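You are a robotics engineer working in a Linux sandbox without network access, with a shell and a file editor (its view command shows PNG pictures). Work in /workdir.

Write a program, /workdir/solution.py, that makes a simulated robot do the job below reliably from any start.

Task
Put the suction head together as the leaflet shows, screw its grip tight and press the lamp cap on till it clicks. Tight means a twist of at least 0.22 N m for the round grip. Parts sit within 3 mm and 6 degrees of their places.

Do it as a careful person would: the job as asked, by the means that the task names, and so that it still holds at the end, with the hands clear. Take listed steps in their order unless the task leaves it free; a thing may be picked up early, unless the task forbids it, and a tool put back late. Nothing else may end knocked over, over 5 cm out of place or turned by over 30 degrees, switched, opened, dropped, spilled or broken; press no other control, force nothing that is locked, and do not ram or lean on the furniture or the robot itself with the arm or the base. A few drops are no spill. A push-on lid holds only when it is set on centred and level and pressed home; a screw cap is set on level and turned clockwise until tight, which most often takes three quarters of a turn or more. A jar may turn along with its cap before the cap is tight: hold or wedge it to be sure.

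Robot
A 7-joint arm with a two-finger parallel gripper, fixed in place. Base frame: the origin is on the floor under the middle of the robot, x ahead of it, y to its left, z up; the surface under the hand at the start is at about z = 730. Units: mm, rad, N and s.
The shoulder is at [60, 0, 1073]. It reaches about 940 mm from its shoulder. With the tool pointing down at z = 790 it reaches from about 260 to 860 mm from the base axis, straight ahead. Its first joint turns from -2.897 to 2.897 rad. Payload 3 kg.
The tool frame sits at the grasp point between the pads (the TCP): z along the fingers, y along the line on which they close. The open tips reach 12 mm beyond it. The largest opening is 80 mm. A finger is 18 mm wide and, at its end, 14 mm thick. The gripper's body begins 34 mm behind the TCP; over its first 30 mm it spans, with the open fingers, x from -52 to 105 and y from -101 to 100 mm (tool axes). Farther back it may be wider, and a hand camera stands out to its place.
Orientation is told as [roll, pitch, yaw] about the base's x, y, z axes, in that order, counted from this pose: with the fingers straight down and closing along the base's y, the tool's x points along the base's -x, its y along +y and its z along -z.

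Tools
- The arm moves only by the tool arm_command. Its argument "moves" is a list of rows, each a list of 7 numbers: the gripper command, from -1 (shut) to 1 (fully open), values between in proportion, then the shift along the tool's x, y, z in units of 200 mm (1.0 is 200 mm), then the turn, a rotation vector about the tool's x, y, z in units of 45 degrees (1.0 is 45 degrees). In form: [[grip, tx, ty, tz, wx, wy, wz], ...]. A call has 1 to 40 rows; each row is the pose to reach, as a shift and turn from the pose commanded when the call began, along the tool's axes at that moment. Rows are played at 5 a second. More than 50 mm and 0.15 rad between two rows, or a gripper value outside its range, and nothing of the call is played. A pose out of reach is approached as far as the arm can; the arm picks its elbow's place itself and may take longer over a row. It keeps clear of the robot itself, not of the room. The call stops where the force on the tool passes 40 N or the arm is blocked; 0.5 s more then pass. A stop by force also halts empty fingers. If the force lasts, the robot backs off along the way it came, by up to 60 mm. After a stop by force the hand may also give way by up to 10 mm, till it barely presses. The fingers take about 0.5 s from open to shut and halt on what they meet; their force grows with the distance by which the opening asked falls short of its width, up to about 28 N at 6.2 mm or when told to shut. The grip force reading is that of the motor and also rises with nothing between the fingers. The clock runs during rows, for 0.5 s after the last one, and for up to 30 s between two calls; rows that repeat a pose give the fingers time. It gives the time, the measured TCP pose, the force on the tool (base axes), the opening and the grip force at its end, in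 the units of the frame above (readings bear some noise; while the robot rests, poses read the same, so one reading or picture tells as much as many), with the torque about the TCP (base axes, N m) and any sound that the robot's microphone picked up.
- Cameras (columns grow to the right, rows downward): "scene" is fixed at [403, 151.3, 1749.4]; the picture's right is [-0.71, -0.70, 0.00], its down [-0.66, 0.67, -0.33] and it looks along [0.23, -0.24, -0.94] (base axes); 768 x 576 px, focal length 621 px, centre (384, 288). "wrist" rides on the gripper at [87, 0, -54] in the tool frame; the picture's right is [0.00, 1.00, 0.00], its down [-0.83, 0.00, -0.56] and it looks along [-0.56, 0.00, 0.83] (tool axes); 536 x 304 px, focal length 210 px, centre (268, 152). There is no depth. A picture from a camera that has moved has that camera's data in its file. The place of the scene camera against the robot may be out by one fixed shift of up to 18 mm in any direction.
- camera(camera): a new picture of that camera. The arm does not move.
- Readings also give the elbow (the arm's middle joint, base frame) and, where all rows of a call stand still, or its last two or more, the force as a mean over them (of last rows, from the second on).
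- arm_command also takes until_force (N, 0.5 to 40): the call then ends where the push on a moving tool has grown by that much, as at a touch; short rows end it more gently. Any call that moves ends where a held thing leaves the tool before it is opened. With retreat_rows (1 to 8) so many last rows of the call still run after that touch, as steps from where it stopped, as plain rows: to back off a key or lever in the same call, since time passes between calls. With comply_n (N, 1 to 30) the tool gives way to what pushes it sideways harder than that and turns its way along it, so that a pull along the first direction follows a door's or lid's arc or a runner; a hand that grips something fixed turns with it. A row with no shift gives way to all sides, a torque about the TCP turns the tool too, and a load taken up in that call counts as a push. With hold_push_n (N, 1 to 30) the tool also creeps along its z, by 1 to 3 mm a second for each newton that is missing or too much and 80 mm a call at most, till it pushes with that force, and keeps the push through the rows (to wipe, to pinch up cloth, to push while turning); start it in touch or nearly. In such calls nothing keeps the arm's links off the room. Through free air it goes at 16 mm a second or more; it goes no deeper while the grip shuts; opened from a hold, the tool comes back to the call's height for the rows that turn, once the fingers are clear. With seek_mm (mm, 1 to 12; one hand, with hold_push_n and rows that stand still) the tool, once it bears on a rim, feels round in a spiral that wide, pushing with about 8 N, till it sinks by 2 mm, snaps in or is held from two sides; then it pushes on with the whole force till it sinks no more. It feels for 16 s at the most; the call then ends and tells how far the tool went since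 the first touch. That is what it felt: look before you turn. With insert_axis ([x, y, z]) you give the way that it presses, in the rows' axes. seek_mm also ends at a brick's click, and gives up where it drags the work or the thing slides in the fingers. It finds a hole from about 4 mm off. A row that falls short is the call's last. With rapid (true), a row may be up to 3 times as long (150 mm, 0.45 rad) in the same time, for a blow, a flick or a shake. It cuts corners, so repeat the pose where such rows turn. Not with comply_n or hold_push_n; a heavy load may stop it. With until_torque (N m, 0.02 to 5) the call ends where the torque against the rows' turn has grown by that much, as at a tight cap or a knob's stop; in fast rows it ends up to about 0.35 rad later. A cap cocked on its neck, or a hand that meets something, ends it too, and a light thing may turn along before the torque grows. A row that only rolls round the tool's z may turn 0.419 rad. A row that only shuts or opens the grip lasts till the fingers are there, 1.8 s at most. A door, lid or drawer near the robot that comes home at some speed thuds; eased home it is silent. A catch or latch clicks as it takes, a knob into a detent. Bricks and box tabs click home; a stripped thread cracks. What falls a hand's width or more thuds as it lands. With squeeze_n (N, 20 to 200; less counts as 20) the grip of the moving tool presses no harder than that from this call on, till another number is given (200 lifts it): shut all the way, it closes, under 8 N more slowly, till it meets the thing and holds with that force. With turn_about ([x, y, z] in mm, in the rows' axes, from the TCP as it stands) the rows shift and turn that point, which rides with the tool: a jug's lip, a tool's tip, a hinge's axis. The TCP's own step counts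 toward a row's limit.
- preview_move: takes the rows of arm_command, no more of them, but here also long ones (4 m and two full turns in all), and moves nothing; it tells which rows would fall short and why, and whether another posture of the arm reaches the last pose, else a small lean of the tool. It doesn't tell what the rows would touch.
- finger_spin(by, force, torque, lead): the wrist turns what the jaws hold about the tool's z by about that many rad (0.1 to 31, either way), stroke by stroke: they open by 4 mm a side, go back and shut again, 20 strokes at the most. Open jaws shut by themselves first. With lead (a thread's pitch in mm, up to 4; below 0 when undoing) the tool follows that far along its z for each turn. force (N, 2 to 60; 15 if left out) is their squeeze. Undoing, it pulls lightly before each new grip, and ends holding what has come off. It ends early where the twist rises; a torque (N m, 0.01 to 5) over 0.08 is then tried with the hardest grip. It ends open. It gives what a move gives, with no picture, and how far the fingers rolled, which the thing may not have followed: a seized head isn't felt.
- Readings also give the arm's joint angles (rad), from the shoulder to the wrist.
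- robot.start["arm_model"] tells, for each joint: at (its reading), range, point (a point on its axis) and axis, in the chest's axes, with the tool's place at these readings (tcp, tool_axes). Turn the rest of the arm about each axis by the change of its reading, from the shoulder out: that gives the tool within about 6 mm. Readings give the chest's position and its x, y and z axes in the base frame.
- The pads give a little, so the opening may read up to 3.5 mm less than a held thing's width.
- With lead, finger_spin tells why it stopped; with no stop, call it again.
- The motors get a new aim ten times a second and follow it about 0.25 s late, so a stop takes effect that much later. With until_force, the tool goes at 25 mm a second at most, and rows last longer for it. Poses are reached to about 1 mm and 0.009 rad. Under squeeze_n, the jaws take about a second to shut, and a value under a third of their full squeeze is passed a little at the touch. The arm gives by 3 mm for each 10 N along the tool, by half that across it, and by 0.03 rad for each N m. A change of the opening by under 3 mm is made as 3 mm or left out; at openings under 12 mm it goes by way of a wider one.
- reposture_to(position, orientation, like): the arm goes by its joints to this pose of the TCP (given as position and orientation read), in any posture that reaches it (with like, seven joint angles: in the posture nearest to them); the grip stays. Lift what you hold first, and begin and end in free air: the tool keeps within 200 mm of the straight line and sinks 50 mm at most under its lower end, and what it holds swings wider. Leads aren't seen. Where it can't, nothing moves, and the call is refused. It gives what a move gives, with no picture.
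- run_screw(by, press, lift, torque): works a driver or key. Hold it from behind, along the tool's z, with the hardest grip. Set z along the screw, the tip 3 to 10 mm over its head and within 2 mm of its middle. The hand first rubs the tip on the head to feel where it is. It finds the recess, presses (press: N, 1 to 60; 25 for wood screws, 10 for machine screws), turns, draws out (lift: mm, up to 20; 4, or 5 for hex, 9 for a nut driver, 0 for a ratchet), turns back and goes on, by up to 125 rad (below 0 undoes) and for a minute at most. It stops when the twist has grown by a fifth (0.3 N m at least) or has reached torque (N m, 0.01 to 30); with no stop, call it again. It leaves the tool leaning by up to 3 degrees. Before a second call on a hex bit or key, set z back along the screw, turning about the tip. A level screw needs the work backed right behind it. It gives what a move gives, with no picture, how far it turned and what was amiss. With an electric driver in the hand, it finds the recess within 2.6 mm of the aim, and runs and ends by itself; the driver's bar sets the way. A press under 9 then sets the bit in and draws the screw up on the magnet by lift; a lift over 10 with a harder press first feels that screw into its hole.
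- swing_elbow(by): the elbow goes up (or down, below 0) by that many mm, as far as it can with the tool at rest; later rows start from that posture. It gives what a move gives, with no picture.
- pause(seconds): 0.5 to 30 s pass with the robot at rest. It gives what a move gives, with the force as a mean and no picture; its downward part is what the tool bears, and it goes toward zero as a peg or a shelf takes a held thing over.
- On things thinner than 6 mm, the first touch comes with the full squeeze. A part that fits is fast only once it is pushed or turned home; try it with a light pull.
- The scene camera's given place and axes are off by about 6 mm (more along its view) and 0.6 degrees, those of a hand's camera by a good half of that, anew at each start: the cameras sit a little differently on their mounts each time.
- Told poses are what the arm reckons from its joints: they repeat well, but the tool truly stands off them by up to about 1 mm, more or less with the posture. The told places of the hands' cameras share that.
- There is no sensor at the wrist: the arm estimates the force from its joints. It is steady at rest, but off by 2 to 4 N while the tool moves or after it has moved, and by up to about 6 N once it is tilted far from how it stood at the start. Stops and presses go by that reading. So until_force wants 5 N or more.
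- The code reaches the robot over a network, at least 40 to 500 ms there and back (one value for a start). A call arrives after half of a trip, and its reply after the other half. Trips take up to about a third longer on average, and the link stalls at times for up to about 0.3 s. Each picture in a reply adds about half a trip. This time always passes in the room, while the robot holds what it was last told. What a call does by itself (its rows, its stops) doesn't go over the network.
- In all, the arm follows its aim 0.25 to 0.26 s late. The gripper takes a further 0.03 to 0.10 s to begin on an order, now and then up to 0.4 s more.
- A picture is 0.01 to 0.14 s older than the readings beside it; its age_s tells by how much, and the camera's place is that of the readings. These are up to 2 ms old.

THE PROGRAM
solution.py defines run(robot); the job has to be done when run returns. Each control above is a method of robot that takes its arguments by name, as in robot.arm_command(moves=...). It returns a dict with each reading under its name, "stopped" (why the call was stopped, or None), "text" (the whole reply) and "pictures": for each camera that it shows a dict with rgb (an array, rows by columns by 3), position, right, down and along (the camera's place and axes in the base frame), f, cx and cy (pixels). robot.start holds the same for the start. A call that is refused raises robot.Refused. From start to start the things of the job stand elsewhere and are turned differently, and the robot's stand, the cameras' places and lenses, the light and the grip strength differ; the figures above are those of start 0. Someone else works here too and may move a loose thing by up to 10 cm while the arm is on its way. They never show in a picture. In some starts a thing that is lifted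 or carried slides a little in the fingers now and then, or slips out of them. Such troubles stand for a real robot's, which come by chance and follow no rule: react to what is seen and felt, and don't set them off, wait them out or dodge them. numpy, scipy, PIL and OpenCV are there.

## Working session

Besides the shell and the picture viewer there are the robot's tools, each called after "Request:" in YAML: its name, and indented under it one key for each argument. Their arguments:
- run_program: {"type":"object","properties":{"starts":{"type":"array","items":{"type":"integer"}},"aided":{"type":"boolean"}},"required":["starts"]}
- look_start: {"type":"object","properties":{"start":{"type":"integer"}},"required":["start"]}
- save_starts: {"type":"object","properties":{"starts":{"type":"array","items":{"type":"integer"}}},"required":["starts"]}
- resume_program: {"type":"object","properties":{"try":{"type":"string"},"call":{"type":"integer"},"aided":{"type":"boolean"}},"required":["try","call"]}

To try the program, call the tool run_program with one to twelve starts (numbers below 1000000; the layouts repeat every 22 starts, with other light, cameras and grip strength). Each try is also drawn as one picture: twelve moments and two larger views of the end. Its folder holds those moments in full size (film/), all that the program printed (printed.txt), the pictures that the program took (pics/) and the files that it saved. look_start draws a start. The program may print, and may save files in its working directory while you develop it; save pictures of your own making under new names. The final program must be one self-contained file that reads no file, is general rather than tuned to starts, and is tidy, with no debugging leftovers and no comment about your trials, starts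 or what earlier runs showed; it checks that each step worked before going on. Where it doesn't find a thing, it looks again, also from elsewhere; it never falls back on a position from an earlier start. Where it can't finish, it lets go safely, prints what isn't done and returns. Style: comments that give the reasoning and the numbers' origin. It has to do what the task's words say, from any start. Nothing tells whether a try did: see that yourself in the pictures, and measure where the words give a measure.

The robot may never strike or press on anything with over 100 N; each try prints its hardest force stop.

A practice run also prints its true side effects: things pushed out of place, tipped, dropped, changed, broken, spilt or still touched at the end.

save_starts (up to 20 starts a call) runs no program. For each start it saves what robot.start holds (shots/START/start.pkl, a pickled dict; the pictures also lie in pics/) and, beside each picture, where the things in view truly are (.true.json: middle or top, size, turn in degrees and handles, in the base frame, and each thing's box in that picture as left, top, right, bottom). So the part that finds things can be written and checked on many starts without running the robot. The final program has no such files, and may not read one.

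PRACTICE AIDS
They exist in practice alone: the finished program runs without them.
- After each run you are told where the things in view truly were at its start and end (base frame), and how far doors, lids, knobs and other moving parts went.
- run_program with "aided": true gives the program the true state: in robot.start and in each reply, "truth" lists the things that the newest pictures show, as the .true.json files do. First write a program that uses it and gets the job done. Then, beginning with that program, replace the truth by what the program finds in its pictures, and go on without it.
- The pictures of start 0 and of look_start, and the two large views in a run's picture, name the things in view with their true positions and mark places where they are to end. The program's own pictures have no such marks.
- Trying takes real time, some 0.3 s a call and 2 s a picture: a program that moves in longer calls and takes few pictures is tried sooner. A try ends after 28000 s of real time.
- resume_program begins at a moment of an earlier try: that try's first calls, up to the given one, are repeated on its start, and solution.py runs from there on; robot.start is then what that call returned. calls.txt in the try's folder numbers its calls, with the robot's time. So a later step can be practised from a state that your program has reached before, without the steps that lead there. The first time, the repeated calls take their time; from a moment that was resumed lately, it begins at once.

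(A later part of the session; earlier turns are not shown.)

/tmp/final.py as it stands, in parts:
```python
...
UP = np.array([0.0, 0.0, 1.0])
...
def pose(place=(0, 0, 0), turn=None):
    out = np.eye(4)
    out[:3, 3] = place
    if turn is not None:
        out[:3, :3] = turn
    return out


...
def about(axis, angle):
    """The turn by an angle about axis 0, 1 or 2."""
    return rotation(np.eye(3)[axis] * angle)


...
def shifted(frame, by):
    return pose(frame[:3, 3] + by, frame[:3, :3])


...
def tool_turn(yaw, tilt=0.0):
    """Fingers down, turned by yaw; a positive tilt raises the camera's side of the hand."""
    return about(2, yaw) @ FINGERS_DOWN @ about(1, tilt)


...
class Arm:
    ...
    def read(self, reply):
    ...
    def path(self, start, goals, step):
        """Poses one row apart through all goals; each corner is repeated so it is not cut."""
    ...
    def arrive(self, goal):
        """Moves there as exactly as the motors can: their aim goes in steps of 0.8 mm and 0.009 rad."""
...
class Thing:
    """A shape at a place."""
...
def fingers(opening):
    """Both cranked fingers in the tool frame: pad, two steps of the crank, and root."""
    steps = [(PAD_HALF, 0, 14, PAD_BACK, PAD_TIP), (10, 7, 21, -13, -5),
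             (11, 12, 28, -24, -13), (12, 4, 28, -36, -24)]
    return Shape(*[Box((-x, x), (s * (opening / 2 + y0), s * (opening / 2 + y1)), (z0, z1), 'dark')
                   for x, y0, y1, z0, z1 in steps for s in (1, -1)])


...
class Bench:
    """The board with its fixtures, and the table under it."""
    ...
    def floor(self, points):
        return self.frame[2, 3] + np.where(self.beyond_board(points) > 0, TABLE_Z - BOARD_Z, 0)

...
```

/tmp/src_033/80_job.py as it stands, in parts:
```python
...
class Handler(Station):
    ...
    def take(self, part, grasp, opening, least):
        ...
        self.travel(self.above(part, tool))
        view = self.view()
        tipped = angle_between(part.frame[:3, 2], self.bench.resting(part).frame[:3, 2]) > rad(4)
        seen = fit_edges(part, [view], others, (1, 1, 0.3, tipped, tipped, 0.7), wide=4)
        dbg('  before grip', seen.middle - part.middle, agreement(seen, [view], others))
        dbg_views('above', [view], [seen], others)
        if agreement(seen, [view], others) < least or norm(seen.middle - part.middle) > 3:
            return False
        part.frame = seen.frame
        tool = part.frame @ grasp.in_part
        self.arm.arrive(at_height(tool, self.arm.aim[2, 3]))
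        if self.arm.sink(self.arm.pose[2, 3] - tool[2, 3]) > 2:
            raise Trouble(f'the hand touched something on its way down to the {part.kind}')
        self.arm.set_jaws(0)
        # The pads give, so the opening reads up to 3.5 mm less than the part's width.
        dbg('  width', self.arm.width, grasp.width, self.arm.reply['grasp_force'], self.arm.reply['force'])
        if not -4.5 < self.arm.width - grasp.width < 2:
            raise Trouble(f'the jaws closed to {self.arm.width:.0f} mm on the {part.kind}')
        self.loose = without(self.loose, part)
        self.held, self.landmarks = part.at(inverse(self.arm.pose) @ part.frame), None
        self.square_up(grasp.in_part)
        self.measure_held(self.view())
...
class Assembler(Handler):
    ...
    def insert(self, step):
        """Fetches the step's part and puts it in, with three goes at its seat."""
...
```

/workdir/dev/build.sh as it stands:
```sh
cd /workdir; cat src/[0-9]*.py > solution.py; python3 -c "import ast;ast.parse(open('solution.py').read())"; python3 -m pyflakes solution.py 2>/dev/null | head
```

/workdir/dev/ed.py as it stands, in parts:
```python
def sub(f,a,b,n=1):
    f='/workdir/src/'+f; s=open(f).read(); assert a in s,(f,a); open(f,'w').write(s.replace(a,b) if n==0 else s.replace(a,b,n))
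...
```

```bash
cd /workdir && python3 - <<'EOF'
import sys; sys.path.insert(0,'dev')
from ed import *
sub('80_job.py',"""        part.frame = seen.frame
        tool = part.frame @ grasp.in_part
        self.arm.arrive(""","""        part.frame = seen.frame
        tool = part.frame @ grasp.in_part
        # Pictures and arm may each err by 1 mm in height, and the tips must not drag as they shut.
        clearance = Thing(fingers(opening), tool).bottom - self.bench.floor(part.middle)
        tool = shifted(tool, np.clip(2.5 - clearance, 0, 1) * UP)
        self.arm.arrive(""")
EOF
grep -n "def bottom" -A4 src/*.py; python3 - <<'EOF'
exec(open('/workdir/dev/load.py').read())
b=Bench(pose([640,0,738],about(2,-np.pi/2))); tool=pose([528,-208,751.5],tool_turn(0.3))
c=Thing(fingers(36.4),tool).bottom-b.floor(np.array([528,-208,744.])); print(c, shifted(tool,np.clip(2.5-c,0,1)*UP))
EOF
cp -r src /tmp/src_039; python3 dev/final.py && python3 -m pyflakes solution.py; grep -c dbg solution.py; sed -n '/^def balances/,/^def calibrate/p' solution.py
```

```text
src/30_shapes.py:209:    def bottom(self):
src/30_shapes.py-210-        return apply(self.frame, self.shape.corners)[:, 2].min()
src/30_shapes.py-211-
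src/30_shapes.py-212-    def distance(self, points):
src/30_shapes.py-213-        return self.shape.distance(apply(inverse(self.frame), points))
1.5 [[  -0.95533649   -0.29552021    0.          528.        ]
 [  -0.29552021    0.95533649    0.         -208.        ]
 [   0.            0.           -1.          752.5       ]
 [   0.            0.            0.            1.        ]]
2223 lines; longest 110
0
def balances(colours):
    """For each hue among these colours, the commonest first: the gains that bring it to BOARD_RGB."""
    colours = np.maximum(colours[::len(colours) // 2000 + 1], 1)
    while len(colours) > 50:
        hues = np.diff(np.log(colours + 5))
        crowds = cKDTree(hues).query_ball_point(hues, SOFTNESS[0], return_length=True)
        alike = norm(hues - hues[crowds.argmax()], axis=1) < 2 * SOFTNESS[0]
        yield BOARD_RGB / np.median(colours[alike], 0)
        colours = colours[~alike]


def rectangles(mask, size):
    """Yields the rectangles round any choice of a mask's five largest patches, with their merits.

    A merit is the share of that size which the patches cover, less a toll for another size.
    """
    mask = cv2.morphologyEx(mask.astype(np.uint8), cv2.MORPH_OPEN, np.ones((5, 5)))
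    _, labels, stats, _ = cv2.connectedComponentsWithStats(mask)
    areas = stats[:, cv2.CC_STAT_AREA]
    outlines = {label: cv2.convexHull(cv2.findNonZero(np.uint8(labels == label)))
                for label in 1 + np.argsort(-areas[1:])[:5] if areas[label] > 300}
    for count in range(len(outlines)):
        for choice in itertools.combinations(outlines, count + 1):
            rectangle = cv2.minAreaRect(np.vstack([outlines[label] for label in choice]))
            misfit = np.abs(np.sort(rectangle[1]) - np.sort(size)).max() / size.min()
            if misfit < 0.25:
                yield rectangle, areas[list(choice)].sum() / size.prod() - 1.6 * misfit


def find_board(picture):
    """The board's pose in a picture of all of it, good to 35 mm, or None.

    The light may have any cast, so each hue is tried as the board's. The arm may cut it in pieces
    and other things share its colour, so it is told by its size and by the table all round it.
    """
    axes = np.stack([picture['right'], picture['down'], picture['along']], 1)
    view = View(picture, pose(picture['position'], axes))
    corner, cell = np.array([-200, -1000]), 4.0                         # of a map of all that is in reach
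    xs, ys = np.meshgrid(*[np.arange(low, 1200, cell) for low in corner])
    pixels = view.project(np.stack([xs, ys, 0 * xs + BOARD_Z], -1))
    colours, shown, found = view.sample(pixels), view.shows(pixels), []
    for gain in itertools.islice(balances(colours[shown]), 8):
        like = (colour_scores(colours * gain) > -0.2) & shown
        teal = like[COLOUR['board']] & ((colours * gain).mean(-1) < 1.6 * BOARD_RGB.mean())   # not glare
        for (middle, size, angle), merit in rectangles(teal, 2 * BOARD_HALF / cell):
            around = np.int32(cv2.boxPoints((middle, np.add(size, 2 * 40 / cell), angle)))    # 40 mm out
            around = cv2.polylines(np.zeros(teal.shape, np.uint8), [around], True, 1) > 0
            found.append((merit + like[COLOUR['table']][around].mean(), *(corner + cell * np.array(middle)),
                          rad(angle + 90 * (size[0] < size[1]))))
    merit, x, y, angle = max(found, default=np.zeros(4))
    if merit < 0.8:                             # with two thirds of it and of the table in sight, it is 1.3
        return None
    angle += np.pi * (about(2, angle)[:2, 1] @ [x, y] < 0)      # its y axis points away from the robot
    return pose([x, y, BOARD_Z], about(2, angle)) @ pose([*-BOARD_MIDDLE, 0])


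def white_balance(views, bench, things):
    """The gains that bring the board to BOARD_RGB. Its hue is the commonest where it should show."""
    spots = [view.project(bench.top[view.sees(bench.top, things)]) for view in views]
    colours = np.vstack([view.sample(pixels[:, None])[:, 0] for view, pixels in zip(views, spots)])
    image, rough = views[0].image, next(balances(colours), 1)
    return BOARD_RGB / np.median(image[colour_scores(image * rough)[COLOUR['board']] > -0.5], 0)


def calibrate(chassis, views):
python3.13: No module named pyflakes
```

```bash
cd /workdir && sed -n '/def tighten/,$p' solution.py | head -330
```

```text
(no output)
```

```bash
cd /workdir && grep -n "    def \|^def \|^class " solution.py | tail -32; tail -215 solution.py
```

```text
1837:    def measure_held(self, view):
1866:    def let_go(self):
1873:    def resting_places(self, shunned):
1890:    def put_down(self, useful=lambda part: True, shunned=()):
1906:    def drag(self, part):
1919:    def empty_hand(self):
1941:class Assembler(Handler):
1942:    def __init__(self, robot):
1946:    def seat(self, step):
1957:    def seatings(self, step, in_part, width, room):
1968:    def choose_grasps(self, step, part, most_turns=2, movable=()):
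1975:        def onward(grasp):
1993:    def gets_on(self, step, part):
1998:    def first_in_reach(self, part, choices):
2011:    def pick(self, step, part, waiting=()):
2031:    def fetch(self, step):
2045:    def line_up(self, step, in_seat):
2047:        def over(height):
2061:    def height_left(self, step):
2064:    def caught_end(self, step):
2074:    def lower(self, step, short):
2076:        def home():
2088:    def insert(self, step):
2103:    def is_seated(self, step, proud=0.0):
2122:    def withstands(self, torque):
2133:    def screw_down(self, step):
2153:    def do(self, step):
2166:    def inspect(self):
2181:    def todo(self):
2184:    def assemble(self):
2204:    def stand_down(self):
2215:def run(robot):
        return None, None

    def pick(self, step, part, waiting=()):
        """Takes the part up. If no grasp is clear, makes room for one and returns False."""
        self.unwind()
        grasp, opening = self.first_in_reach(part, self.choose_grasps(step, part))
        if grasp:
            least = 0.35 if self.tried else 0.45            # on a first doubt, better look again
            self.tried.append(part.frame @ grasp.in_part)
            return self.take(part, grasp, opening, least)
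        movable = [other for other in without(self.loose, part, *waiting)
                   if norm(other.middle - part.middle) < ELBOW_ROOM]
        grasp, _ = self.first_in_reach(part, self.choose_grasps(step, part, movable=movable))
        blockers = in_the_way(part.frame @ grasp.in_part, grasp.width, movable) if grasp else []
        if blockers:
            blocker = self.locate(blockers[0].kind, len(self.tried), blockers[0].middle)
            if self.pick(step, blocker, [*waiting, part]):
                self.put_down(shunned=[*waiting, part])
        else:
            self.drag(part)
        return False

    def fetch(self, step):
        """Takes up a part for the step; returns the tool's pose for seating it and how far short."""
        for _ in range(10):
            if self.held or self.pick(step, self.locate(step.kind, len(self.tried))):
                self.unwind(1.0)
                ways = self.seatings(step, inverse(self.held.frame), self.arm.width, self.room())
                for _, tool, short in ways[:6]:
                    if self.can_travel(shifted(tool, (step.mouth - step.home) * UP), tool):
                        return tool, short
                self.put_down(functools.partial(self.gets_on, step))
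        raise Trouble(f'the {step.kind} cannot be got into the jaws the right way up')

    # Putting it in its seat

    def line_up(self, step, in_seat):
        """Brings the held part upright to just over its seat, by pictures that show them both."""
        def over(height):
            place = shifted(self.seat(step) @ in_seat, (step.mouth - step.home + height) * UP)
            return place @ inverse(self.held.frame)

        self.travel(over(HOVER))
        for _ in range(4):
            view = self.view()
            self.measure_held(view)
            self.check_chassis(view)
            miss = norm((self.carried(over(5))[0].frame - self.carried()[0].frame)[:3, 3])
            self.arm.arrive(over(5))
            if miss < 1.5:
                break

    def height_left(self, step):
        return self.carried()[0].frame[2, 3] - self.seat(step)[2, 3]

    def caught_end(self, step):
        """Dips the cover between the panels; returns the end (1 or -1) that lands on one, else 0.

        That is not felt: so far from the pads, a light touch swivels the cover in the jaws.
        """
        self.arm.sink(self.height_left(step) - (step.mouth - step.home) + 10)
        self.measure_held(self.view())
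        slope = self.carried()[0].frame[2, 0]
        return np.sign(slope) * (abs(slope) > rad(1.3))     # the fit itself scatters by under a degree

    def lower(self, step, short):
        """Lowers the part, feeling for the way in if it lands on the rim. True once it is in."""
        def home():
            if step.kind == 'cap':
                return 'snap' in self.arm.sounds or 'click' in self.arm.sounds
            return self.height_left(step) < short + 2.5 + THREAD * (step.kind == 'grip')

        self.arm.sounds = ''
        self.arm.sink(self.height_left(step) - short + 3 * (not short))     # 3 mm more, for the arm's give
        if home():
            return True
        self.arm.seek(18 if step.kind == 'cap' else 9)      # N: only the cap is a push fit
        return home()

    def insert(self, step):
        """Fetches the step's part and puts it in, with three goes at its seat."""
        tool, short = self.fetch(step)
        in_seat = pose(turn=(inverse(self.seat(step)) @ tool @ self.held.frame)[:3, :3])
        for _ in range(3):
            self.line_up(step, in_seat)
            end = self.caught_end(step) if step.kind == 'cover' else 0
            if not end and self.lower(step, short):
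                self.built[step] = self.carried()[0]
                return self.let_go()
            in_seat[0, 3] -= 1.5 * end          # the cover has 1.9 mm to spare at each end
            back = step.mouth - step.home + HOVER - self.height_left(step)
            self.arm.go(shifted(self.arm.aim, back * UP), step=10)
        raise Trouble(f'the {step.kind} does not go in')

    def is_seated(self, step, proud=0.0):
        """Measures a part that was let go, and may stand that much proud, from three sides at most."""
        views = [self.view()]
        for turn in (70, -70, None):
            self.check_chassis(views[-1])
            part, seat = self.built[step], self.seat(step)[:3, 3]
            others = self.things(part)
            seen = part.at(pose(seat + proud * UP, level(part.frame)[:3, :3]))
            seen = fit_edges(seen, views, others, (0.7, 0.7, 3, 1, 1, 0.5), wide=8)
            off = seen.frame[:3, 3] - seat
            off[2] -= np.clip(off[2], 0, proud)
            if norm(off) < PLAY and lean(seen.frame) < SKEW and agreement(seen, views, others) > 0.45:
                self.built[step] = seen
                return True
            if turn:
                self.arm.opening = Arm.FULL
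                views.append(self.look_at(seen.middle, 180, azimuth(seat) + rad(turn), part=part))
        return False

    def withstands(self, torque):
        """Whether the grip stands that twist; the arm itself gives by 0.03 rad for each N m."""
        unloaded = self.arm.torque
        for _ in range(2):                      # the second call gives the squeeze time to build up
            self.arm.set_jaws(0)
        for _ in range(8 if self.arm.width > 30 else 0):    # less than that, and the jaws have missed it
            self.arm.move(self.arm.aim @ pose(turn=about(2, 0.01)))
            if self.arm.torque - unloaded > torque:
                return True
        return False

    def screw_down(self, step):
        """Turns the grip till it is tight, about the post as seen anew: the jig may creep meanwhile."""
        for _ in range(6):
            axis = at_height(self.seat(step), self.built[step].frame[2, 3])[:3, 3]
            # The pads take the top of the ribs, with the last joint in the middle of its range.
            tool = pose(axis + 44 * UP, tool_turn(azimuth(axis) + rad(45)))
            self.arm.opening = 50
            self.travel(self.above(self.built[step], tool))
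            self.arm.arrive(tool)
            # The torque is only an estimate from the joints, so both figures have a margin.
            stopped = self.arm.spin(by=31, force=20, torque=1.6 * TIGHT, lead=PITCH)
            tight = stopped and self.withstands(1.3 * TIGHT)
            self.arm.set_jaws(50)
            self.arm.go(self.above(self.built[step], self.arm.aim), step=15)
            if not self.is_seated(step, THREAD * (not tight)):
                raise Trouble('the grip is not down on the cover')
            if tight:
                return
        raise Trouble('the grip does not get tight')

    def do(self, step):
        if step not in self.built:
            self.insert(step)
        if not self.is_seated(step, THREAD * (step.kind == 'grip')):
            self.loose.append(self.built.pop(step))
            raise Trouble(f'the {step.kind} is not in its place')
        if step.kind == 'grip':
            self.screw_down(step)
        self.done.append(step)
        self.tried = []

    # The whole of it

    def inspect(self):
        """Looks at the head from two sides. Parts that should show and don't have to be fitted anew."""
        self.arm.set_jaws(Arm.FULL)
        middle, yaw = apply(self.chassis.frame, 50 * UP), heading(self.chassis.frame) + np.pi / 2
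        views = [self.look_at(middle, 250, yaw + rad(turn), rad(15)) for turn in (-40, 40)]
        self.check_chassis(*views)
        kinds = [step.kind for step in self.done]
        for step in [step for step in self.done if SHUT_IN_BY.get(step.kind) not in kinds]:
            others = self.things(self.built[step])
            seen = fit_edges(self.built[step], views, others, (0.7, 0.7, 0.7, 0.5, 0.5, 0.3))
            support = edge_support(seen, views, others)
            if len(support) > 60 and support.mean() < 0.3 and not self.is_seated(step):
                self.done.remove(step)
                del self.built[step]

    def todo(self):
        return [step for step in STEPS if step not in self.done]

    def assemble(self):
        """Works through the steps. After trouble it tidies up and goes on, ten times a step at most."""
        troubles, shaken = collections.Counter(), False
        while self.todo():
            step = self.todo()[0]
            try:
                if shaken:
                    shaken = False
                    self.empty_hand()
                    self.inspect()
                    continue
                self.do(step)
                if not self.todo():
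                    self.inspect()
            except (Trouble, self.arm.robot.Refused) as trouble:
                troubles[step] += 1
                shaken = True
                if troubles[step] > 9:
                    raise

    def stand_down(self):
        """Leaves nothing in the jaws, and the hand clear of the work."""
        with contextlib.suppress(Trouble, self.arm.robot.Refused):
            self.empty_hand()
        with contextlib.suppress(self.arm.robot.Refused):
            if self.held:                       # no good place: set it down on whatever is under it
                self.arm.sink(self.carried()[0].bottom - TABLE_Z)
                self.let_go()
            self.arm.move(at_height(self.arm.aim, max(self.arm.aim[2, 3], 950)))    # 7 cm over the grip


def run(robot):
    job = Assembler(robot)
    try:
        job.set_up()
        job.assemble()
    except (Trouble, robot.Refused) as trouble:
        print(f'Stopped: {trouble}. Not done:', ', '.join(step.kind for step in job.todo()))
    if job.bench:
        job.stand_down()
```

```bash
cd /workdir && python3 - <<'EOF'
import sys; sys.path.insert(0,'dev')
from ed import *
s=open('src/80_job.py').read(); i=s.index('            except (Trouble, self.arm.robot.Refused) as trouble:\n'); print(s[i:i+500])
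sub('80_job.py',"""                if troubles[step] > 9:
                    raise
""","""                if troubles[step] > 9:
                    raise
                print(f'Starting on the {step.kind} again:', str(trouble).split(';')[0])
""")
EOF
rm -rf /tmp/src_039; cp -r src /tmp/src_039; python3 dev/final.py && python3 -m py_compile solution.py && cp solution.py /tmp/final_039.py; grep -n "print(" solution.py
```

```text
            except (Trouble, self.arm.robot.Refused) as trouble:
                dbg('TROUBLE', step.kind, str(trouble)[:70])
                troubles[step] += 1
                shaken = True
                if troubles[step] > 9:
                    raise

    def stand_down(self):
        """Leaves nothing in the jaws, and the hand clear of the work."""
        with contextlib.suppress(Trouble, self.arm.robot.Refused):
            self.empty_hand()
        with contextlib.suppress(self.arm.rob
2224 lines; longest 110
2203:                print(f'Starting on the {step.kind} again:', str(trouble).split(';')[0])
2222:        print(f'Stopped: {trouble}. Not done:', ', '.join(step.kind for step in job.todo()))
```

Request:
run_program:
  starts: [212,213,214,215,216,217,218,219,220,221,222,223]
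  aided: false

```text
start 212: the program ran to its end; ended at 1299 s after 855 calls; force stops 0; side effects: none; picture: runs/039_start212/film.png
truly, at the start (base frame, mm): dust cup middle [540.0, 183.0, 759.0], turned -16.0 degrees; filter cartridge middle [723.0, 308.0, 765.0], turned 74.0 degrees; motor mount middle [578.0, 317.0, 752.0], turned 175.0 degrees; fan motor middle [663.0, 261.0, 766.0], turned 163.0 degrees; impeller middle [534.0, 90.0, 744.0], turned -164.0 degrees; battery cell middle [467.0, -20.0, 739.0], turned 90.0 degrees; battery cell middle [468.0, -191.0, 739.0], turned -90.0 degrees; battery cell middle [534.0, -187.0, 770.0], turned 69.0 degrees; battery cell middle [506.0, -338.0, 770.0], turned 126.0 degrees; battery cell middle [660.0, -382.0, 770.0], turned -90.0 degrees; contact bar middle [581.0, -263.0, 744.0], turned 17.0 degrees; end panel middle [752.0, 270.0, 780.0], turned -90.0 degrees; end panel middle [752.0, 210.0, 780.0], turned -90.0 degrees; head cover middle [789.0, -27.0, 775.0], turned -84.0 degrees; round grip middle [726.0, -211.0, 764.0], turned -129.0 degrees; lamp cap middle [572.0, -328.0, 744.0], turned 80.0 degrees
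truly, at the end (base frame, mm): end panel middle [640.0, -118.0, 790.0], turned -90.0 degrees; end panel middle [640.0, 118.0, 790.0], turned -90.0 degrees; head cover middle [640.0, 1.0, 799.0], turned -90.0 degrees; round grip middle [640.0, 13.0, 856.0], turned -127.0 degrees; lamp cap middle [640.0, -74.0, 837.0], turned 122.0 degrees; suction head chassis middle [640.0, 0.0, 793.0], turned -90.0 degrees; suction head kit board middle [660.0, 0.0, 742.0], turned -90.0 degrees; suction head leaflet middle [943.0, -70.0, 863.0], turned -90.0 degrees

start 213: the program ran to its end; ended at 1237 s after 791 calls; force stops 1, the hardest at 40 N; side effects: none; picture: runs/039_start213/film.png
truly, at the start (base frame, mm): dust cup middle [486.0, 67.0, 756.0], turned 105.0 degrees; filter cartridge middle [757.0, 338.0, 765.0], turned 83.0 degrees; motor mount middle [549.0, 311.0, 752.0], turned -101.0 degrees; fan motor middle [628.0, 283.0, 766.0], turned -48.0 degrees; impeller middle [493.0, 231.0, 743.0], turned 44.0 degrees; battery cell middle [578.0, -336.0, 770.0], turned -96.0 degrees; battery cell middle [510.0, -364.0, 770.0], turned 144.0 degrees; battery cell middle [467.0, -215.0, 739.0], turned -89.0 degrees; battery cell middle [550.0, -208.0, 770.0], turned 6.0 degrees; battery cell middle [636.0, -382.0, 770.0], turned -39.0 degrees; contact bar middle [595.0, -240.0, 744.0], turned -90.0 degrees; end panel middle [752.0, 270.0, 780.0], turned -90.0 degrees; end panel middle [752.0, 210.0, 780.0], turned -90.0 degrees; head cover middle [765.0, -20.0, 775.0], turned -90.0 degrees; round grip middle [724.0, -228.0, 764.0], turned 51.0 degrees; lamp cap middle [556.0, -260.0, 744.0], turned -64.0 degrees
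truly, at the end (base frame, mm): end panel middle [640.0, -118.0, 790.0], turned -89.0 degrees; end panel middle [640.0, 118.0, 790.0], turned -90.0 degrees; head cover middle [640.0, 1.0, 799.0], turned -90.0 degrees; round grip middle [640.0, 13.0, 856.0], turned 58.0 degrees; lamp cap middle [640.0, -74.0, 837.0], turned -28.0 degrees; suction head chassis middle [640.0, 0.0, 793.0], turned -90.0 degrees; suction head kit board middle [660.0, 0.0, 742.0], turned -90.0 degrees; suction head leaflet middle [941.0, -74.0, 863.0], turned -93.0 degrees

start 214: the program ran to its end; ended at 1483 s after 870 calls; force stops 0; side effects: none; picture: runs/039_start214/film.png
truly, at the start (base frame, mm): dust cup middle [545.0, 310.0, 759.0], turned 89.0 degrees; filter cartridge middle [808.0, 394.0, 765.0], turned 45.0 degrees; motor mount middle [513.0, 372.0, 752.0], turned 27.0 degrees; fan motor middle [671.0, 263.0, 766.0], turned 67.0 degrees; impeller middle [596.0, 374.0, 744.0], turned 82.0 degrees; battery cell middle [519.0, -263.0, 770.0], turned -45.0 degrees; battery cell middle [580.0, -123.0, 770.0], turned 42.0 degrees; battery cell middle [507.0, -181.0, 770.0], turned -35.0 degrees; battery cell middle [518.0, -309.0, 770.0], turned 30.0 degrees; battery cell middle [631.0, -403.0, 739.0], turned -180.0 degrees; contact bar middle [534.0, -19.0, 744.0], turned -79.0 degrees; end panel middle [752.0, 320.0, 780.0], turned -90.0 degrees; end panel middle [752.0, 260.0, 780.0], turned -90.0 degrees; head cover middle [765.0, 30.0, 775.0], turned -90.0 degrees; round grip middle [733.0, -181.0, 764.0], turned 56.0 degrees; lamp cap middle [560.0, -247.0, 744.0], turned 7.0 degrees
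truly, at the end (base frame, mm): end panel middle [640.0, -68.0, 790.0], turned -89.0 degrees; end panel middle [639.0, 168.0, 790.0], turned -90.0 degrees; head cover middle [639.0, 51.0, 799.0], turned -90.0 degrees; round grip middle [639.0, 63.0, 856.0], turned 52.0 degrees; lamp cap middle [639.0, -24.0, 837.0], turned 36.0 degrees; suction head chassis middle [639.0, 50.0, 793.0], turned -90.0 degrees; suction head kit board middle [660.0, 50.0, 742.0], turned -90.0 degrees; suction head leaflet middle [948.0, -78.0, 863.0], turned -91.0 degrees

start 215: the program ran to its end; ended at 1386 s after 749 calls; force stops 0; side effects: none; picture: runs/039_start215/film.png
truly, at the start (base frame, mm): dust cup middle [210.0, 548.0, 756.0], turned 172.0 degrees; filter cartridge middle [426.0, 800.0, 765.0], turned -5.0 degrees; motor mount middle [209.0, 689.0, 752.0], turned -52.0 degrees; fan motor middle [345.0, 660.0, 766.0], turned -144.0 degrees; impeller middle [338.0, 481.0, 744.0], turned 93.0 degrees; battery cell middle [637.0, 183.0, 770.0], turned 161.0 degrees; battery cell middle [579.0, 214.0, 770.0], turned 128.0 degrees; battery cell middle [667.0, 112.0, 770.0], turned -124.0 degrees; battery cell middle [716.0, 179.0, 770.0], turned 149.0 degrees; battery cell middle [816.0, 69.0, 763.0], turned 97.0 degrees; contact bar middle [661.0, 251.0, 744.0], turned -45.0 degrees; end panel middle [412.0, 723.0, 780.0], turned -45.0 degrees; end panel middle [454.0, 680.0, 780.0], turned -45.0 degrees; head cover middle [626.0, 527.0, 775.0], turned -45.0 degrees; round grip middle [817.0, 397.0, 764.0], turned -127.0 degrees; lamp cap middle [507.0, 312.0, 744.0], turned 80.0 degrees
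truly, at the end (base frame, mm): end panel middle [607.0, 369.0, 790.0], turned -45.0 degrees; end panel middle [440.0, 536.0, 790.0], turned -45.0 degrees; head cover middle [523.0, 453.0, 799.0], turned -45.0 degrees; round grip middle [514.0, 462.0, 856.0], turned -93.0 degrees; lamp cap middle [576.0, 400.0, 837.0], turned 131.0 degrees; suction head chassis middle [523.0, 452.0, 793.0], turned -45.0 degrees; suction head kit board middle [537.0, 467.0, 742.0], turned -45.0 degrees; suction head leaflet middle [787.0, 617.0, 863.0], turned -45.0 degrees

start 216: the program ran to its end; ended at 1417 s after 933 calls; force stops 0; side effects: none; picture: runs/039_start216/film.png
truly, at the start (base frame, mm): dust cup middle [589.0, 176.0, 759.0], turned -116.0 degrees; filter cartridge middle [741.0, 436.0, 765.0], turned -149.0 degrees; motor mount middle [589.0, 481.0, 752.0], turned -50.0 degrees; fan motor middle [849.0, 410.0, 766.0], turned 157.0 degrees; impeller middle [575.0, 245.0, 744.0], turned 45.0 degrees; battery cell middle [640.0, -229.0, 770.0], turned -17.0 degrees; battery cell middle [606.0, -187.0, 770.0], turned -144.0 degrees; battery cell middle [510.0, -101.0, 739.0], turned -90.0 degrees; battery cell middle [581.0, -242.0, 770.0], turned 133.0 degrees; battery cell middle [675.0, -276.0, 770.0], turned 67.0 degrees; contact bar middle [645.0, -140.0, 744.0], turned -90.0 degrees; end panel middle [802.0, 370.0, 780.0], turned -90.0 degrees; end panel middle [802.0, 310.0, 780.0], turned -90.0 degrees; head cover middle [819.0, 136.0, 775.0], turned 82.0 degrees; round grip middle [849.0, -48.0, 764.0], turned -138.0 degrees; lamp cap middle [560.0, -35.0, 744.0], turned 56.0 degrees
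truly, at the end (base frame, mm): end panel middle [691.0, 218.0, 790.0], turned 90.0 degrees; end panel middle [690.0, -18.0, 790.0], turned -90.0 degrees; head cover middle [690.0, 100.0, 799.0], turned -90.0 degrees; round grip middle [690.0, 113.0, 856.0], turned -149.0 degrees; lamp cap middle [690.0, 25.0, 837.0], turned 94.0 degrees; suction head chassis middle [690.0, 100.0, 793.0], turned -90.0 degrees; suction head kit board middle [710.0, 100.0, 742.0], turned -90.0 degrees; suction head leaflet middle [993.0, 30.0, 863.0], turned -90.0 degrees

start 217: the program ran to its end; ended at 1473 s after 843 calls; force stops 0; side effects: none; picture: runs/039_start217/film.png
truly, at the start (base frame, mm): dust cup middle [518.0, 229.0, 759.0], turned -132.0 degrees; filter cartridge middle [657.0, 202.0, 765.0], turned 145.0 degrees; motor mount middle [600.0, 348.0, 752.0], turned 22.0 degrees; fan motor middle [761.0, 275.0, 766.0], turned -77.0 degrees; impeller middle [559.0, 137.0, 744.0], turned -70.0 degrees; battery cell middle [565.0, -378.0, 770.0], turned -161.0 degrees; battery cell middle [467.0, -167.0, 739.0], turned 89.0 degrees; battery cell middle [536.0, -149.0, 770.0], turned -129.0 degrees; battery cell middle [558.0, -278.0, 770.0], turned 16.0 degrees; battery cell middle [745.0, -537.0, 763.0], turned -67.0 degrees; contact bar middle [519.0, -335.0, 744.0], turned -177.0 degrees; end panel middle [752.0, 220.0, 780.0], turned -90.0 degrees; end panel middle [752.0, 160.0, 780.0], turned -90.0 degrees; head cover middle [781.0, -1.0, 775.0], turned -101.0 degrees; round grip middle [797.0, -205.0, 764.0], turned 92.0 degrees; lamp cap middle [517.0, -292.0, 744.0], turned -114.0 degrees
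truly, at the end (base frame, mm): end panel middle [639.0, -168.0, 790.0], turned -90.0 degrees; end panel middle [639.0, 68.0, 790.0], turned -90.0 degrees; head cover middle [639.0, -49.0, 799.0], turned -90.0 degrees; round grip middle [639.0, -37.0, 856.0], turned 85.0 degrees; lamp cap middle [639.0, -124.0, 837.0], turned -77.0 degrees; suction head chassis middle [639.0, -50.0, 793.0], turned -90.0 degrees; suction head kit board middle [660.0, -50.0, 742.0], turned -90.0 degrees; suction head leaflet middle [943.0, -120.0, 863.0], turned -90.0 degrees

start 218: the program ran to its end; ended at 1804 s after 1239 calls; force stops 0; side effects: none; picture: runs/039_start218/film.png
truly, at the start (base frame, mm): dust cup middle [596.0, 236.0, 759.0], turned 112.0 degrees; filter cartridge middle [737.0, 366.0, 765.0], turned 144.0 degrees; motor mount middle [567.0, 383.0, 752.0], turned 153.0 degrees; fan motor middle [865.0, 371.0, 745.0], turned -93.0 degrees; impeller middle [494.0, 184.0, 743.0], turned -126.0 degrees; battery cell middle [503.0, -144.0, 770.0], turned 166.0 degrees; battery cell middle [542.0, -101.0, 770.0], turned 25.0 degrees; battery cell middle [535.0, -243.0, 770.0], turned -125.0 degrees; battery cell middle [536.0, -19.0, 770.0], turned -110.0 degrees; battery cell middle [626.0, -351.0, 770.0], turned 136.0 degrees; contact bar middle [594.0, -237.0, 744.0], turned -89.0 degrees; end panel middle [752.0, 320.0, 780.0], turned -90.0 degrees; end panel middle [752.0, 260.0, 780.0], turned -90.0 degrees; head cover middle [765.0, 30.0, 775.0], turned -90.0 degrees; round grip middle [696.0, -195.0, 764.0], turned -120.0 degrees; lamp cap middle [524.0, 15.0, 744.0], turned 11.0 degrees
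truly, at the end (base frame, mm): end panel middle [640.0, -68.0, 790.0], turned -90.0 degrees; end panel middle [640.0, 168.0, 790.0], turned -90.0 degrees; head cover middle [640.0, 49.0, 799.0], turned -90.0 degrees; round grip middle [640.0, 63.0, 856.0], turned -133.0 degrees; lamp cap middle [640.0, -26.0, 837.0], turned 46.0 degrees; suction head chassis middle [640.0, 50.0, 793.0], turned -90.0 degrees; suction head kit board middle [660.0, 50.0, 742.0], turned -90.0 degrees; suction head leaflet middle [950.0, -56.0, 863.0], turned -90.0 degrees
Starting on the motor again: something is in the way of setting the motor down
Starting on the motor again: something is in the way of setting the motor down
Starting on the motor again: stopped in row 9: the held thing left the tool
Starting on the cell again: stopped in row 4: the held thing left the tool
Starting on the cell again: stopped in row 4: the held thing left the tool
Starting on the cover again: stopped in row 4: the held thing left the tool

start 219: the program ran to its end; ended at 1226 s after 828 calls; force stops 0; side effects: none; picture: runs/039_start219/film.png
truly, at the start (base frame, mm): dust cup middle [614.0, 288.0, 759.0], turned -134.0 degrees; filter cartridge middle [755.0, 314.0, 765.0], turned -132.0 degrees; motor mount middle [583.0, 354.0, 752.0], turned -93.0 degrees; fan motor middle [698.0, 355.0, 766.0], turned -72.0 degrees; impeller middle [520.0, 330.0, 744.0], turned -129.0 degrees; battery cell middle [528.0, -347.0, 770.0], turned -149.0 degrees; battery cell middle [553.0, -65.0, 770.0], turned -42.0 degrees; battery cell middle [459.0, 0.0, 739.0], turned -88.0 degrees; battery cell middle [588.0, -276.0, 770.0], turned 128.0 degrees; battery cell middle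 [666.0, -489.0, 763.0], turned 95.0 degrees; contact bar middle [526.0, -190.0, 744.0], turned 112.0 degrees; end panel middle [752.0, 270.0, 780.0], turned -90.0 degrees; end panel middle [752.0, 210.0, 780.0], turned -90.0 degrees; head cover middle [765.0, -20.0, 775.0], turned -90.0 degrees; round grip middle [745.0, -220.0, 764.0], turned -90.0 degrees; lamp cap middle [481.0, -270.0, 738.0], turned -94.0 degrees
truly, at the end (base frame, mm): end panel middle [640.0, -118.0, 790.0], turned -90.0 degrees; end panel middle [640.0, 118.0, 790.0], turned -90.0 degrees; head cover middle [640.0, 0.0, 799.0], turned -90.0 degrees; round grip middle [640.0, 13.0, 856.0], turned -93.0 degrees; lamp cap middle [640.0, -75.0, 837.0], turned -81.0 degrees; suction head chassis middle [640.0, 0.0, 793.0], turned -90.0 degrees; suction head kit board middle [660.0, 0.0, 742.0], turned -90.0 degrees; suction head leaflet middle [940.0, -70.0, 863.0], turned -91.0 degrees
Starting on the cap again: the cap does not sit in the jaws as it should

start 220: the program ran to its end; ended at 1092 s after 714 calls; force stops 0; side effects: none; picture: runs/039_start220/film.png
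truly, at the start (base frame, mm): dust cup middle [535.0, 56.0, 759.0], turned 57.0 degrees; filter cartridge middle [681.0, 282.0, 765.0], turned 26.0 degrees; motor mount middle [584.0, 136.0, 752.0], turned 156.0 degrees; fan motor middle [812.0, 268.0, 766.0], turned 143.0 degrees; impeller middle [609.0, 329.0, 744.0], turned 69.0 degrees; battery cell middle [560.0, -88.0, 770.0], turned -90.0 degrees; battery cell middle [547.0, -213.0, 770.0], turned 21.0 degrees; battery cell middle [551.0, -363.0, 770.0], turned 33.0 degrees; battery cell middle [584.0, -321.0, 770.0], turned 39.0 degrees; battery cell middle [635.0, -443.0, 770.0], turned -173.0 degrees; contact bar middle [519.0, -265.0, 744.0], turned 176.0 degrees; end panel middle [752.0, 220.0, 780.0], turned -90.0 degrees; end panel middle [752.0, 160.0, 780.0], turned -90.0 degrees; head cover middle [765.0, -70.0, 775.0], turned -90.0 degrees; round grip middle [716.0, -300.0, 764.0], turned -122.0 degrees; lamp cap middle [507.0, -117.0, 744.0], turned 15.0 degrees
truly, at the end (base frame, mm): end panel middle [639.0, -168.0, 790.0], turned -90.0 degrees; end panel middle [639.0, 68.0, 790.0], turned -90.0 degrees; head cover middle [639.0, -49.0, 799.0], turned -90.0 degrees; round grip middle [639.0, -37.0, 856.0], turned -119.0 degrees; lamp cap middle [640.0, -124.0, 837.0], turned 41.0 degrees; suction head chassis middle [639.0, -50.0, 793.0], turned -90.0 degrees; suction head kit board middle [660.0, -50.0, 742.0], turned -90.0 degrees; suction head leaflet middle [943.0, -120.0, 863.0], turned -90.0 degrees

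start 221: the program ran to its end; ended at 1768 s after 1043 calls; force stops 0; side effects: none; picture: runs/039_start221/film.png
truly, at the start (base frame, mm): dust cup middle [512.0, 264.0, 759.0], turned -64.0 degrees; filter cartridge middle [670.0, 331.0, 765.0], turned -10.0 degrees; motor mount middle [519.0, 127.0, 752.0], turned -29.0 degrees; fan motor middle [861.0, 249.0, 745.0], turned 89.0 degrees; impeller middle [597.0, 201.0, 744.0], turned -59.0 degrees; battery cell middle [414.0, -317.0, 763.0], turned -71.0 degrees; battery cell middle [548.0, -337.0, 770.0], turned -95.0 degrees; battery cell middle [527.0, -26.0, 770.0], turned 164.0 degrees; battery cell middle [625.0, -336.0, 770.0], turned 162.0 degrees; battery cell middle [526.0, -466.0, 763.0], turned 98.0 degrees; contact bar middle [531.0, -238.0, 744.0], turned -164.0 degrees; end panel middle [752.0, 270.0, 780.0], turned -90.0 degrees; end panel middle [752.0, 210.0, 780.0], turned -90.0 degrees; head cover middle [765.0, -20.0, 775.0], turned -90.0 degrees; round grip middle [759.0, -179.0, 764.0], turned 18.0 degrees; lamp cap middle [582.0, -320.0, 744.0], turned 140.0 degrees
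truly, at the end (base frame, mm): end panel middle [633.0, -117.0, 790.0], turned -92.0 degrees; end panel middle [641.0, 119.0, 790.0], turned -92.0 degrees; head cover middle [637.0, 2.0, 799.0], turned -92.0 degrees; round grip middle [638.0, 14.0, 856.0], turned 10.0 degrees; lamp cap middle [635.0, -73.0, 837.0], turned 171.0 degrees; suction head chassis middle [637.0, 1.0, 793.0], turned -92.0 degrees; suction head kit board middle [660.0, 0.0, 742.0], turned -90.0 degrees; suction head leaflet middle [947.0, -9.0, 863.0], turned -91.0 degrees
Starting on the cup again: stopped in row 4: the held thing left the tool
Starting on the motor again: stopped in row 7: the held thing left the tool
Starting on the cell again: stopped in row 10: the held thing left the tool
Starting on the panel again: stopped in row 8: the held thing left the tool

start 222: the program ran to its end; ended at 1340 s after 714 calls; force stops 0; side effects: none; picture: runs/039_start222/film.png
truly, at the start (base frame, mm): dust cup middle [607.0, 323.0, 759.0], turned 39.0 degrees; filter cartridge middle [817.0, 214.0, 765.0], turned -94.0 degrees; motor mount middle [523.0, 5.0, 752.0], turned -175.0 degrees; fan motor middle [682.0, 227.0, 766.0], turned -25.0 degrees; impeller middle [524.0, 210.0, 744.0], turned -5.0 degrees; battery cell middle [636.0, -234.0, 770.0], turned -172.0 degrees; battery cell middle [535.0, -181.0, 770.0], turned -45.0 degrees; battery cell middle [587.0, -403.0, 770.0], turned -180.0 degrees; battery cell middle [630.0, -384.0, 770.0], turned 135.0 degrees; battery cell middle [635.0, -455.0, 770.0], turned -2.0 degrees; contact bar middle [551.0, -274.0, 744.0], turned -45.0 degrees; end panel middle [752.0, 220.0, 780.0], turned -90.0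 degrees; end panel middle [752.0, 160.0, 780.0], turned -90.0 degrees; head cover middle [795.0, -99.0, 775.0], turned 89.0 degrees; round grip middle [714.0, -240.0, 764.0], turned -10.0 degrees; lamp cap middle [492.0, -187.0, 736.0], turned -170.0 degrees
truly, at the end (base frame, mm): end panel middle [639.0, -168.0, 790.0], turned -90.0 degrees; end panel middle [639.0, 68.0, 790.0], turned -90.0 degrees; head cover middle [640.0, -49.0, 799.0], turned -90.0 degrees; round grip middle [640.0, -37.0, 856.0], turned -4.0 degrees; lamp cap middle [640.0, -124.0, 837.0], turned -131.0 degrees; suction head chassis middle [640.0, -50.0, 793.0], turned -90.0 degrees; suction head kit board middle [660.0, -50.0, 742.0], turned -90.0 degrees; suction head leaflet middle [945.0, -125.0, 863.0], turned -90.0 degrees

start 223: the program ran to its end; ended at 1440 s after 783 calls; force stops 0; side effects: none; picture: runs/039_start223/film.png
truly, at the start (base frame, mm): dust cup middle [521.0, 239.0, 759.0], turned 149.0 degrees; filter cartridge middle [769.0, 388.0, 765.0], turned -13.0 degrees; motor mount middle [610.0, 446.0, 752.0], turned 176.0 degrees; fan motor middle [683.0, 394.0, 766.0], turned 151.0 degrees; impeller middle [581.0, 358.0, 744.0], turned 12.0 degrees; battery cell middle [467.0, -77.0, 739.0], turned -84.0 degrees; battery cell middle [543.0, -142.0, 770.0], turned 105.0 degrees; battery cell middle [531.0, -247.0, 770.0], turned 100.0 degrees; battery cell middle [586.0, -262.0, 770.0], turned -180.0 degrees; battery cell middle [616.0, -392.0, 763.0], turned -156.0 degrees; contact bar middle [545.0, -185.0, 744.0], turned 175.0 degrees; end panel middle [752.0, 320.0, 780.0], turned -90.0 degrees; end panel middle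 [752.0, 260.0, 780.0], turned -90.0 degrees; head cover middle [768.0, 102.0, 775.0], turned -99.0 degrees; round grip middle [765.0, -198.0, 764.0], turned 43.0 degrees; lamp cap middle [626.0, -125.0, 744.0], turned -2.0 degrees
truly, at the end (base frame, mm): end panel middle [640.0, -68.0, 790.0], turned -89.0 degrees; end panel middle [640.0, 168.0, 790.0], turned -90.0 degrees; head cover middle [640.0, 52.0, 799.0], turned -90.0 degrees; round grip middle [640.0, 63.0, 856.0], turned 36.0 degrees; lamp cap middle [639.0, -23.0, 837.0], turned -29.0 degrees; suction head chassis middle [640.0, 50.0, 793.0], turned -90.0 degrees; suction head kit board middle [660.0, 50.0, 742.0], turned -90.0 degrees; suction head leaflet middle [948.0, -19.0, 863.0], turned -91.0 degrees
```

View /workdir/runs/039_start213/film.png

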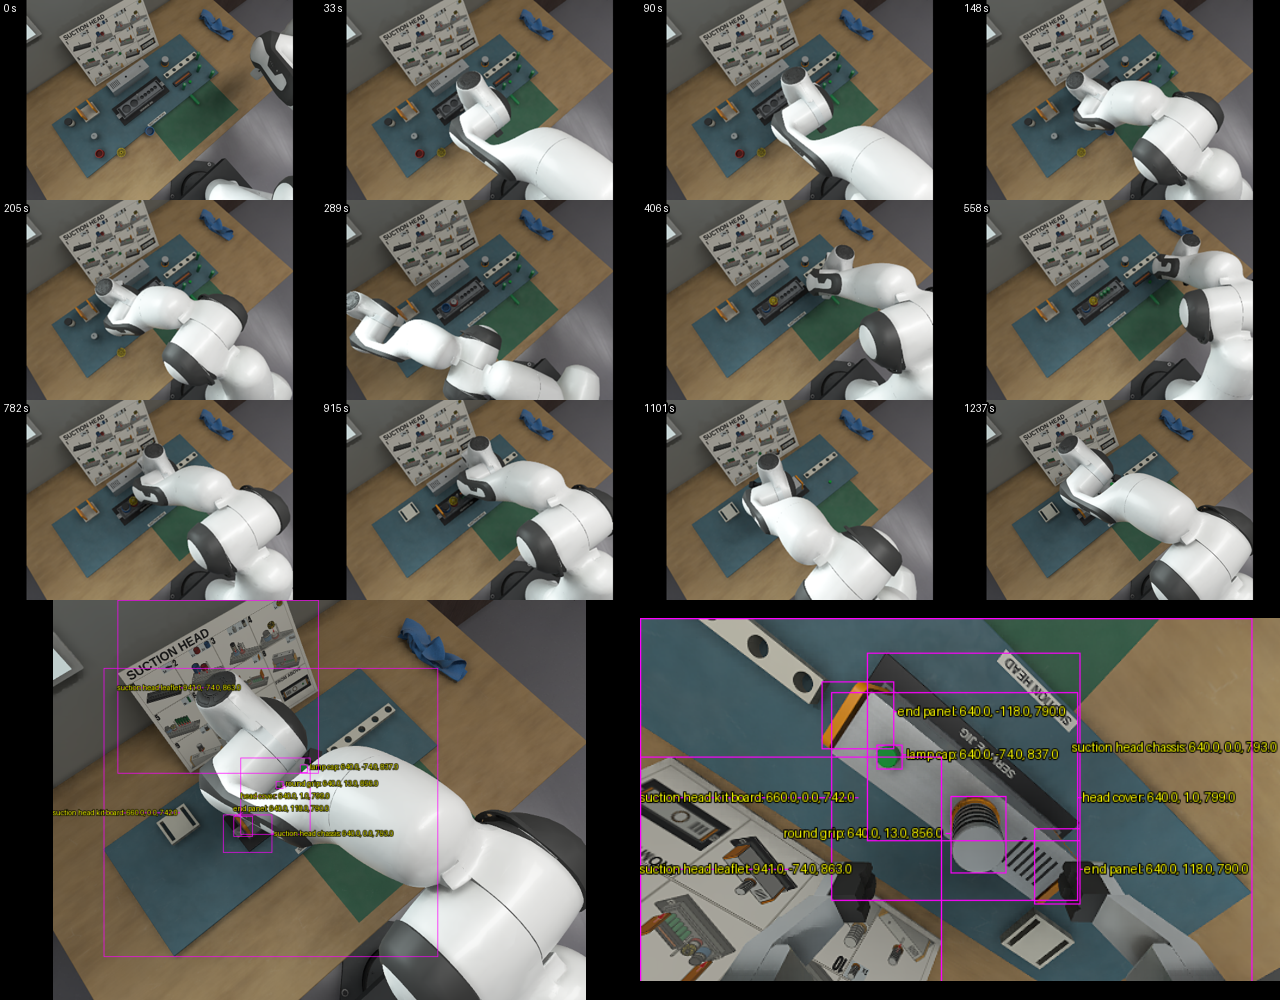

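View /workdir/runs/039_start218/film.png

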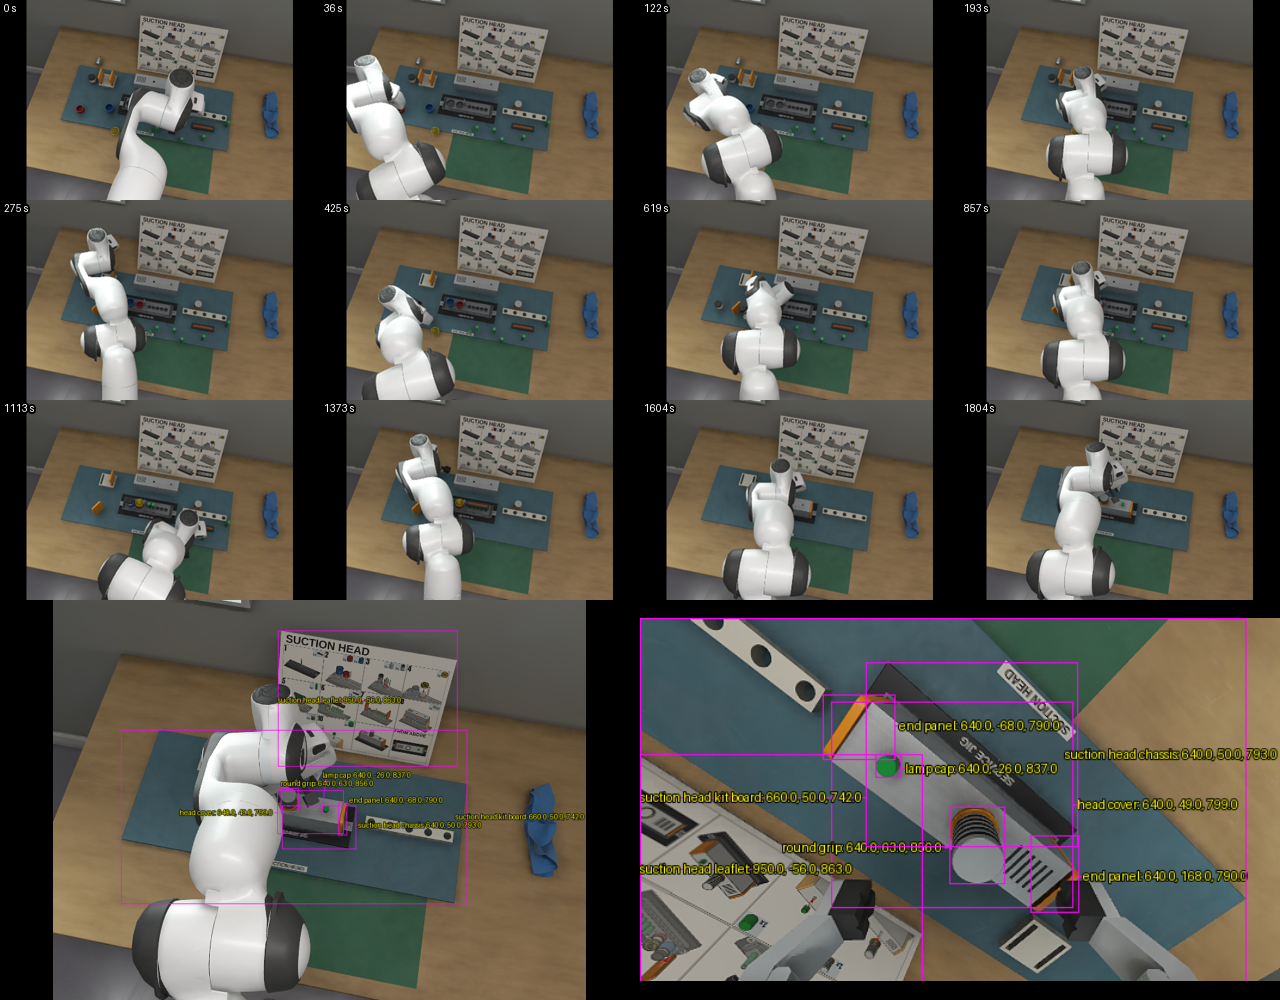

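```bash
cd /workdir; ls runs/039_start213 runs/039_start213/film; cat runs/039_start213/printed.txt; python3 - <<'EOF'
import json,glob
for f in sorted(glob.glob('/workdir/shots/*/pics/000_scene.true.json')):
    for t in json.load(open(f))['things']:
        if 'leaflet' in t['name']: print(f.split('/')[3], t.get('centre'), t.get('yaw'))
EOF
```

```text
runs/039_start213:
calls.txt
film
film.png
pics
printed.txt
solution.py

runs/039_start213/film:
00_0s.png
01_33s.png
02_90s.png
03_148s.png
04_205s.png
05_289s.png
06_406s.png
07_558s.png
08_782s.png
09_915s.png
10_1101s.png
11_1237s.png
```

```bash
cd /workdir && sh dev/build.sh; grep -c dbg solution.py
```

```text
62
```

Request:
run_program:
  starts: [213]
  aided: true

```text
start 213: the program ran to its end; ended at 1239 s after 802 calls; force stops 0; side effects: none; picture: runs/040_start213/film.png
truly, at the start (base frame, mm): dust cup middle [486.0, 67.0, 756.0], turned 105.0 degrees; filter cartridge middle [757.0, 338.0, 765.0], turned 83.0 degrees; motor mount middle [549.0, 311.0, 752.0], turned -101.0 degrees; fan motor middle [628.0, 283.0, 766.0], turned -48.0 degrees; impeller middle [493.0, 231.0, 743.0], turned 44.0 degrees; battery cell middle [578.0, -336.0, 770.0], turned -96.0 degrees; battery cell middle [510.0, -364.0, 770.0], turned 144.0 degrees; battery cell middle [467.0, -215.0, 739.0], turned -89.0 degrees; battery cell middle [550.0, -208.0, 770.0], turned 6.0 degrees; battery cell middle [636.0, -382.0, 770.0], turned -39.0 degrees; contact bar middle [595.0, -240.0, 744.0], turned -90.0 degrees; end panel middle [752.0, 270.0, 780.0], turned -90.0 degrees; end panel middle [752.0, 210.0, 780.0], turned -90.0 degrees; head cover middle [765.0, -20.0, 775.0],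 turned -90.0 degrees; round grip middle [724.0, -228.0, 764.0], turned 51.0 degrees; lamp cap middle [556.0, -260.0, 744.0], turned -64.0 degrees
truly, at the end (base frame, mm): end panel middle [639.0, -118.0, 790.0], turned -90.0 degrees; end panel middle [640.0, 118.0, 790.0], turned -90.0 degrees; head cover middle [638.0, -1.0, 799.0], turned -90.0 degrees; round grip middle [639.0, 13.0, 856.0], turned 48.0 degrees; lamp cap middle [638.0, -76.0, 837.0], turned -30.0 degrees; suction head chassis middle [639.0, 0.0, 793.0], turned -90.0 degrees; suction head kit board middle [660.0, 0.0, 742.0], turned -90.0 degrees; suction head leaflet middle [941.0, -74.0, 863.0], turned -93.0 degrees
```

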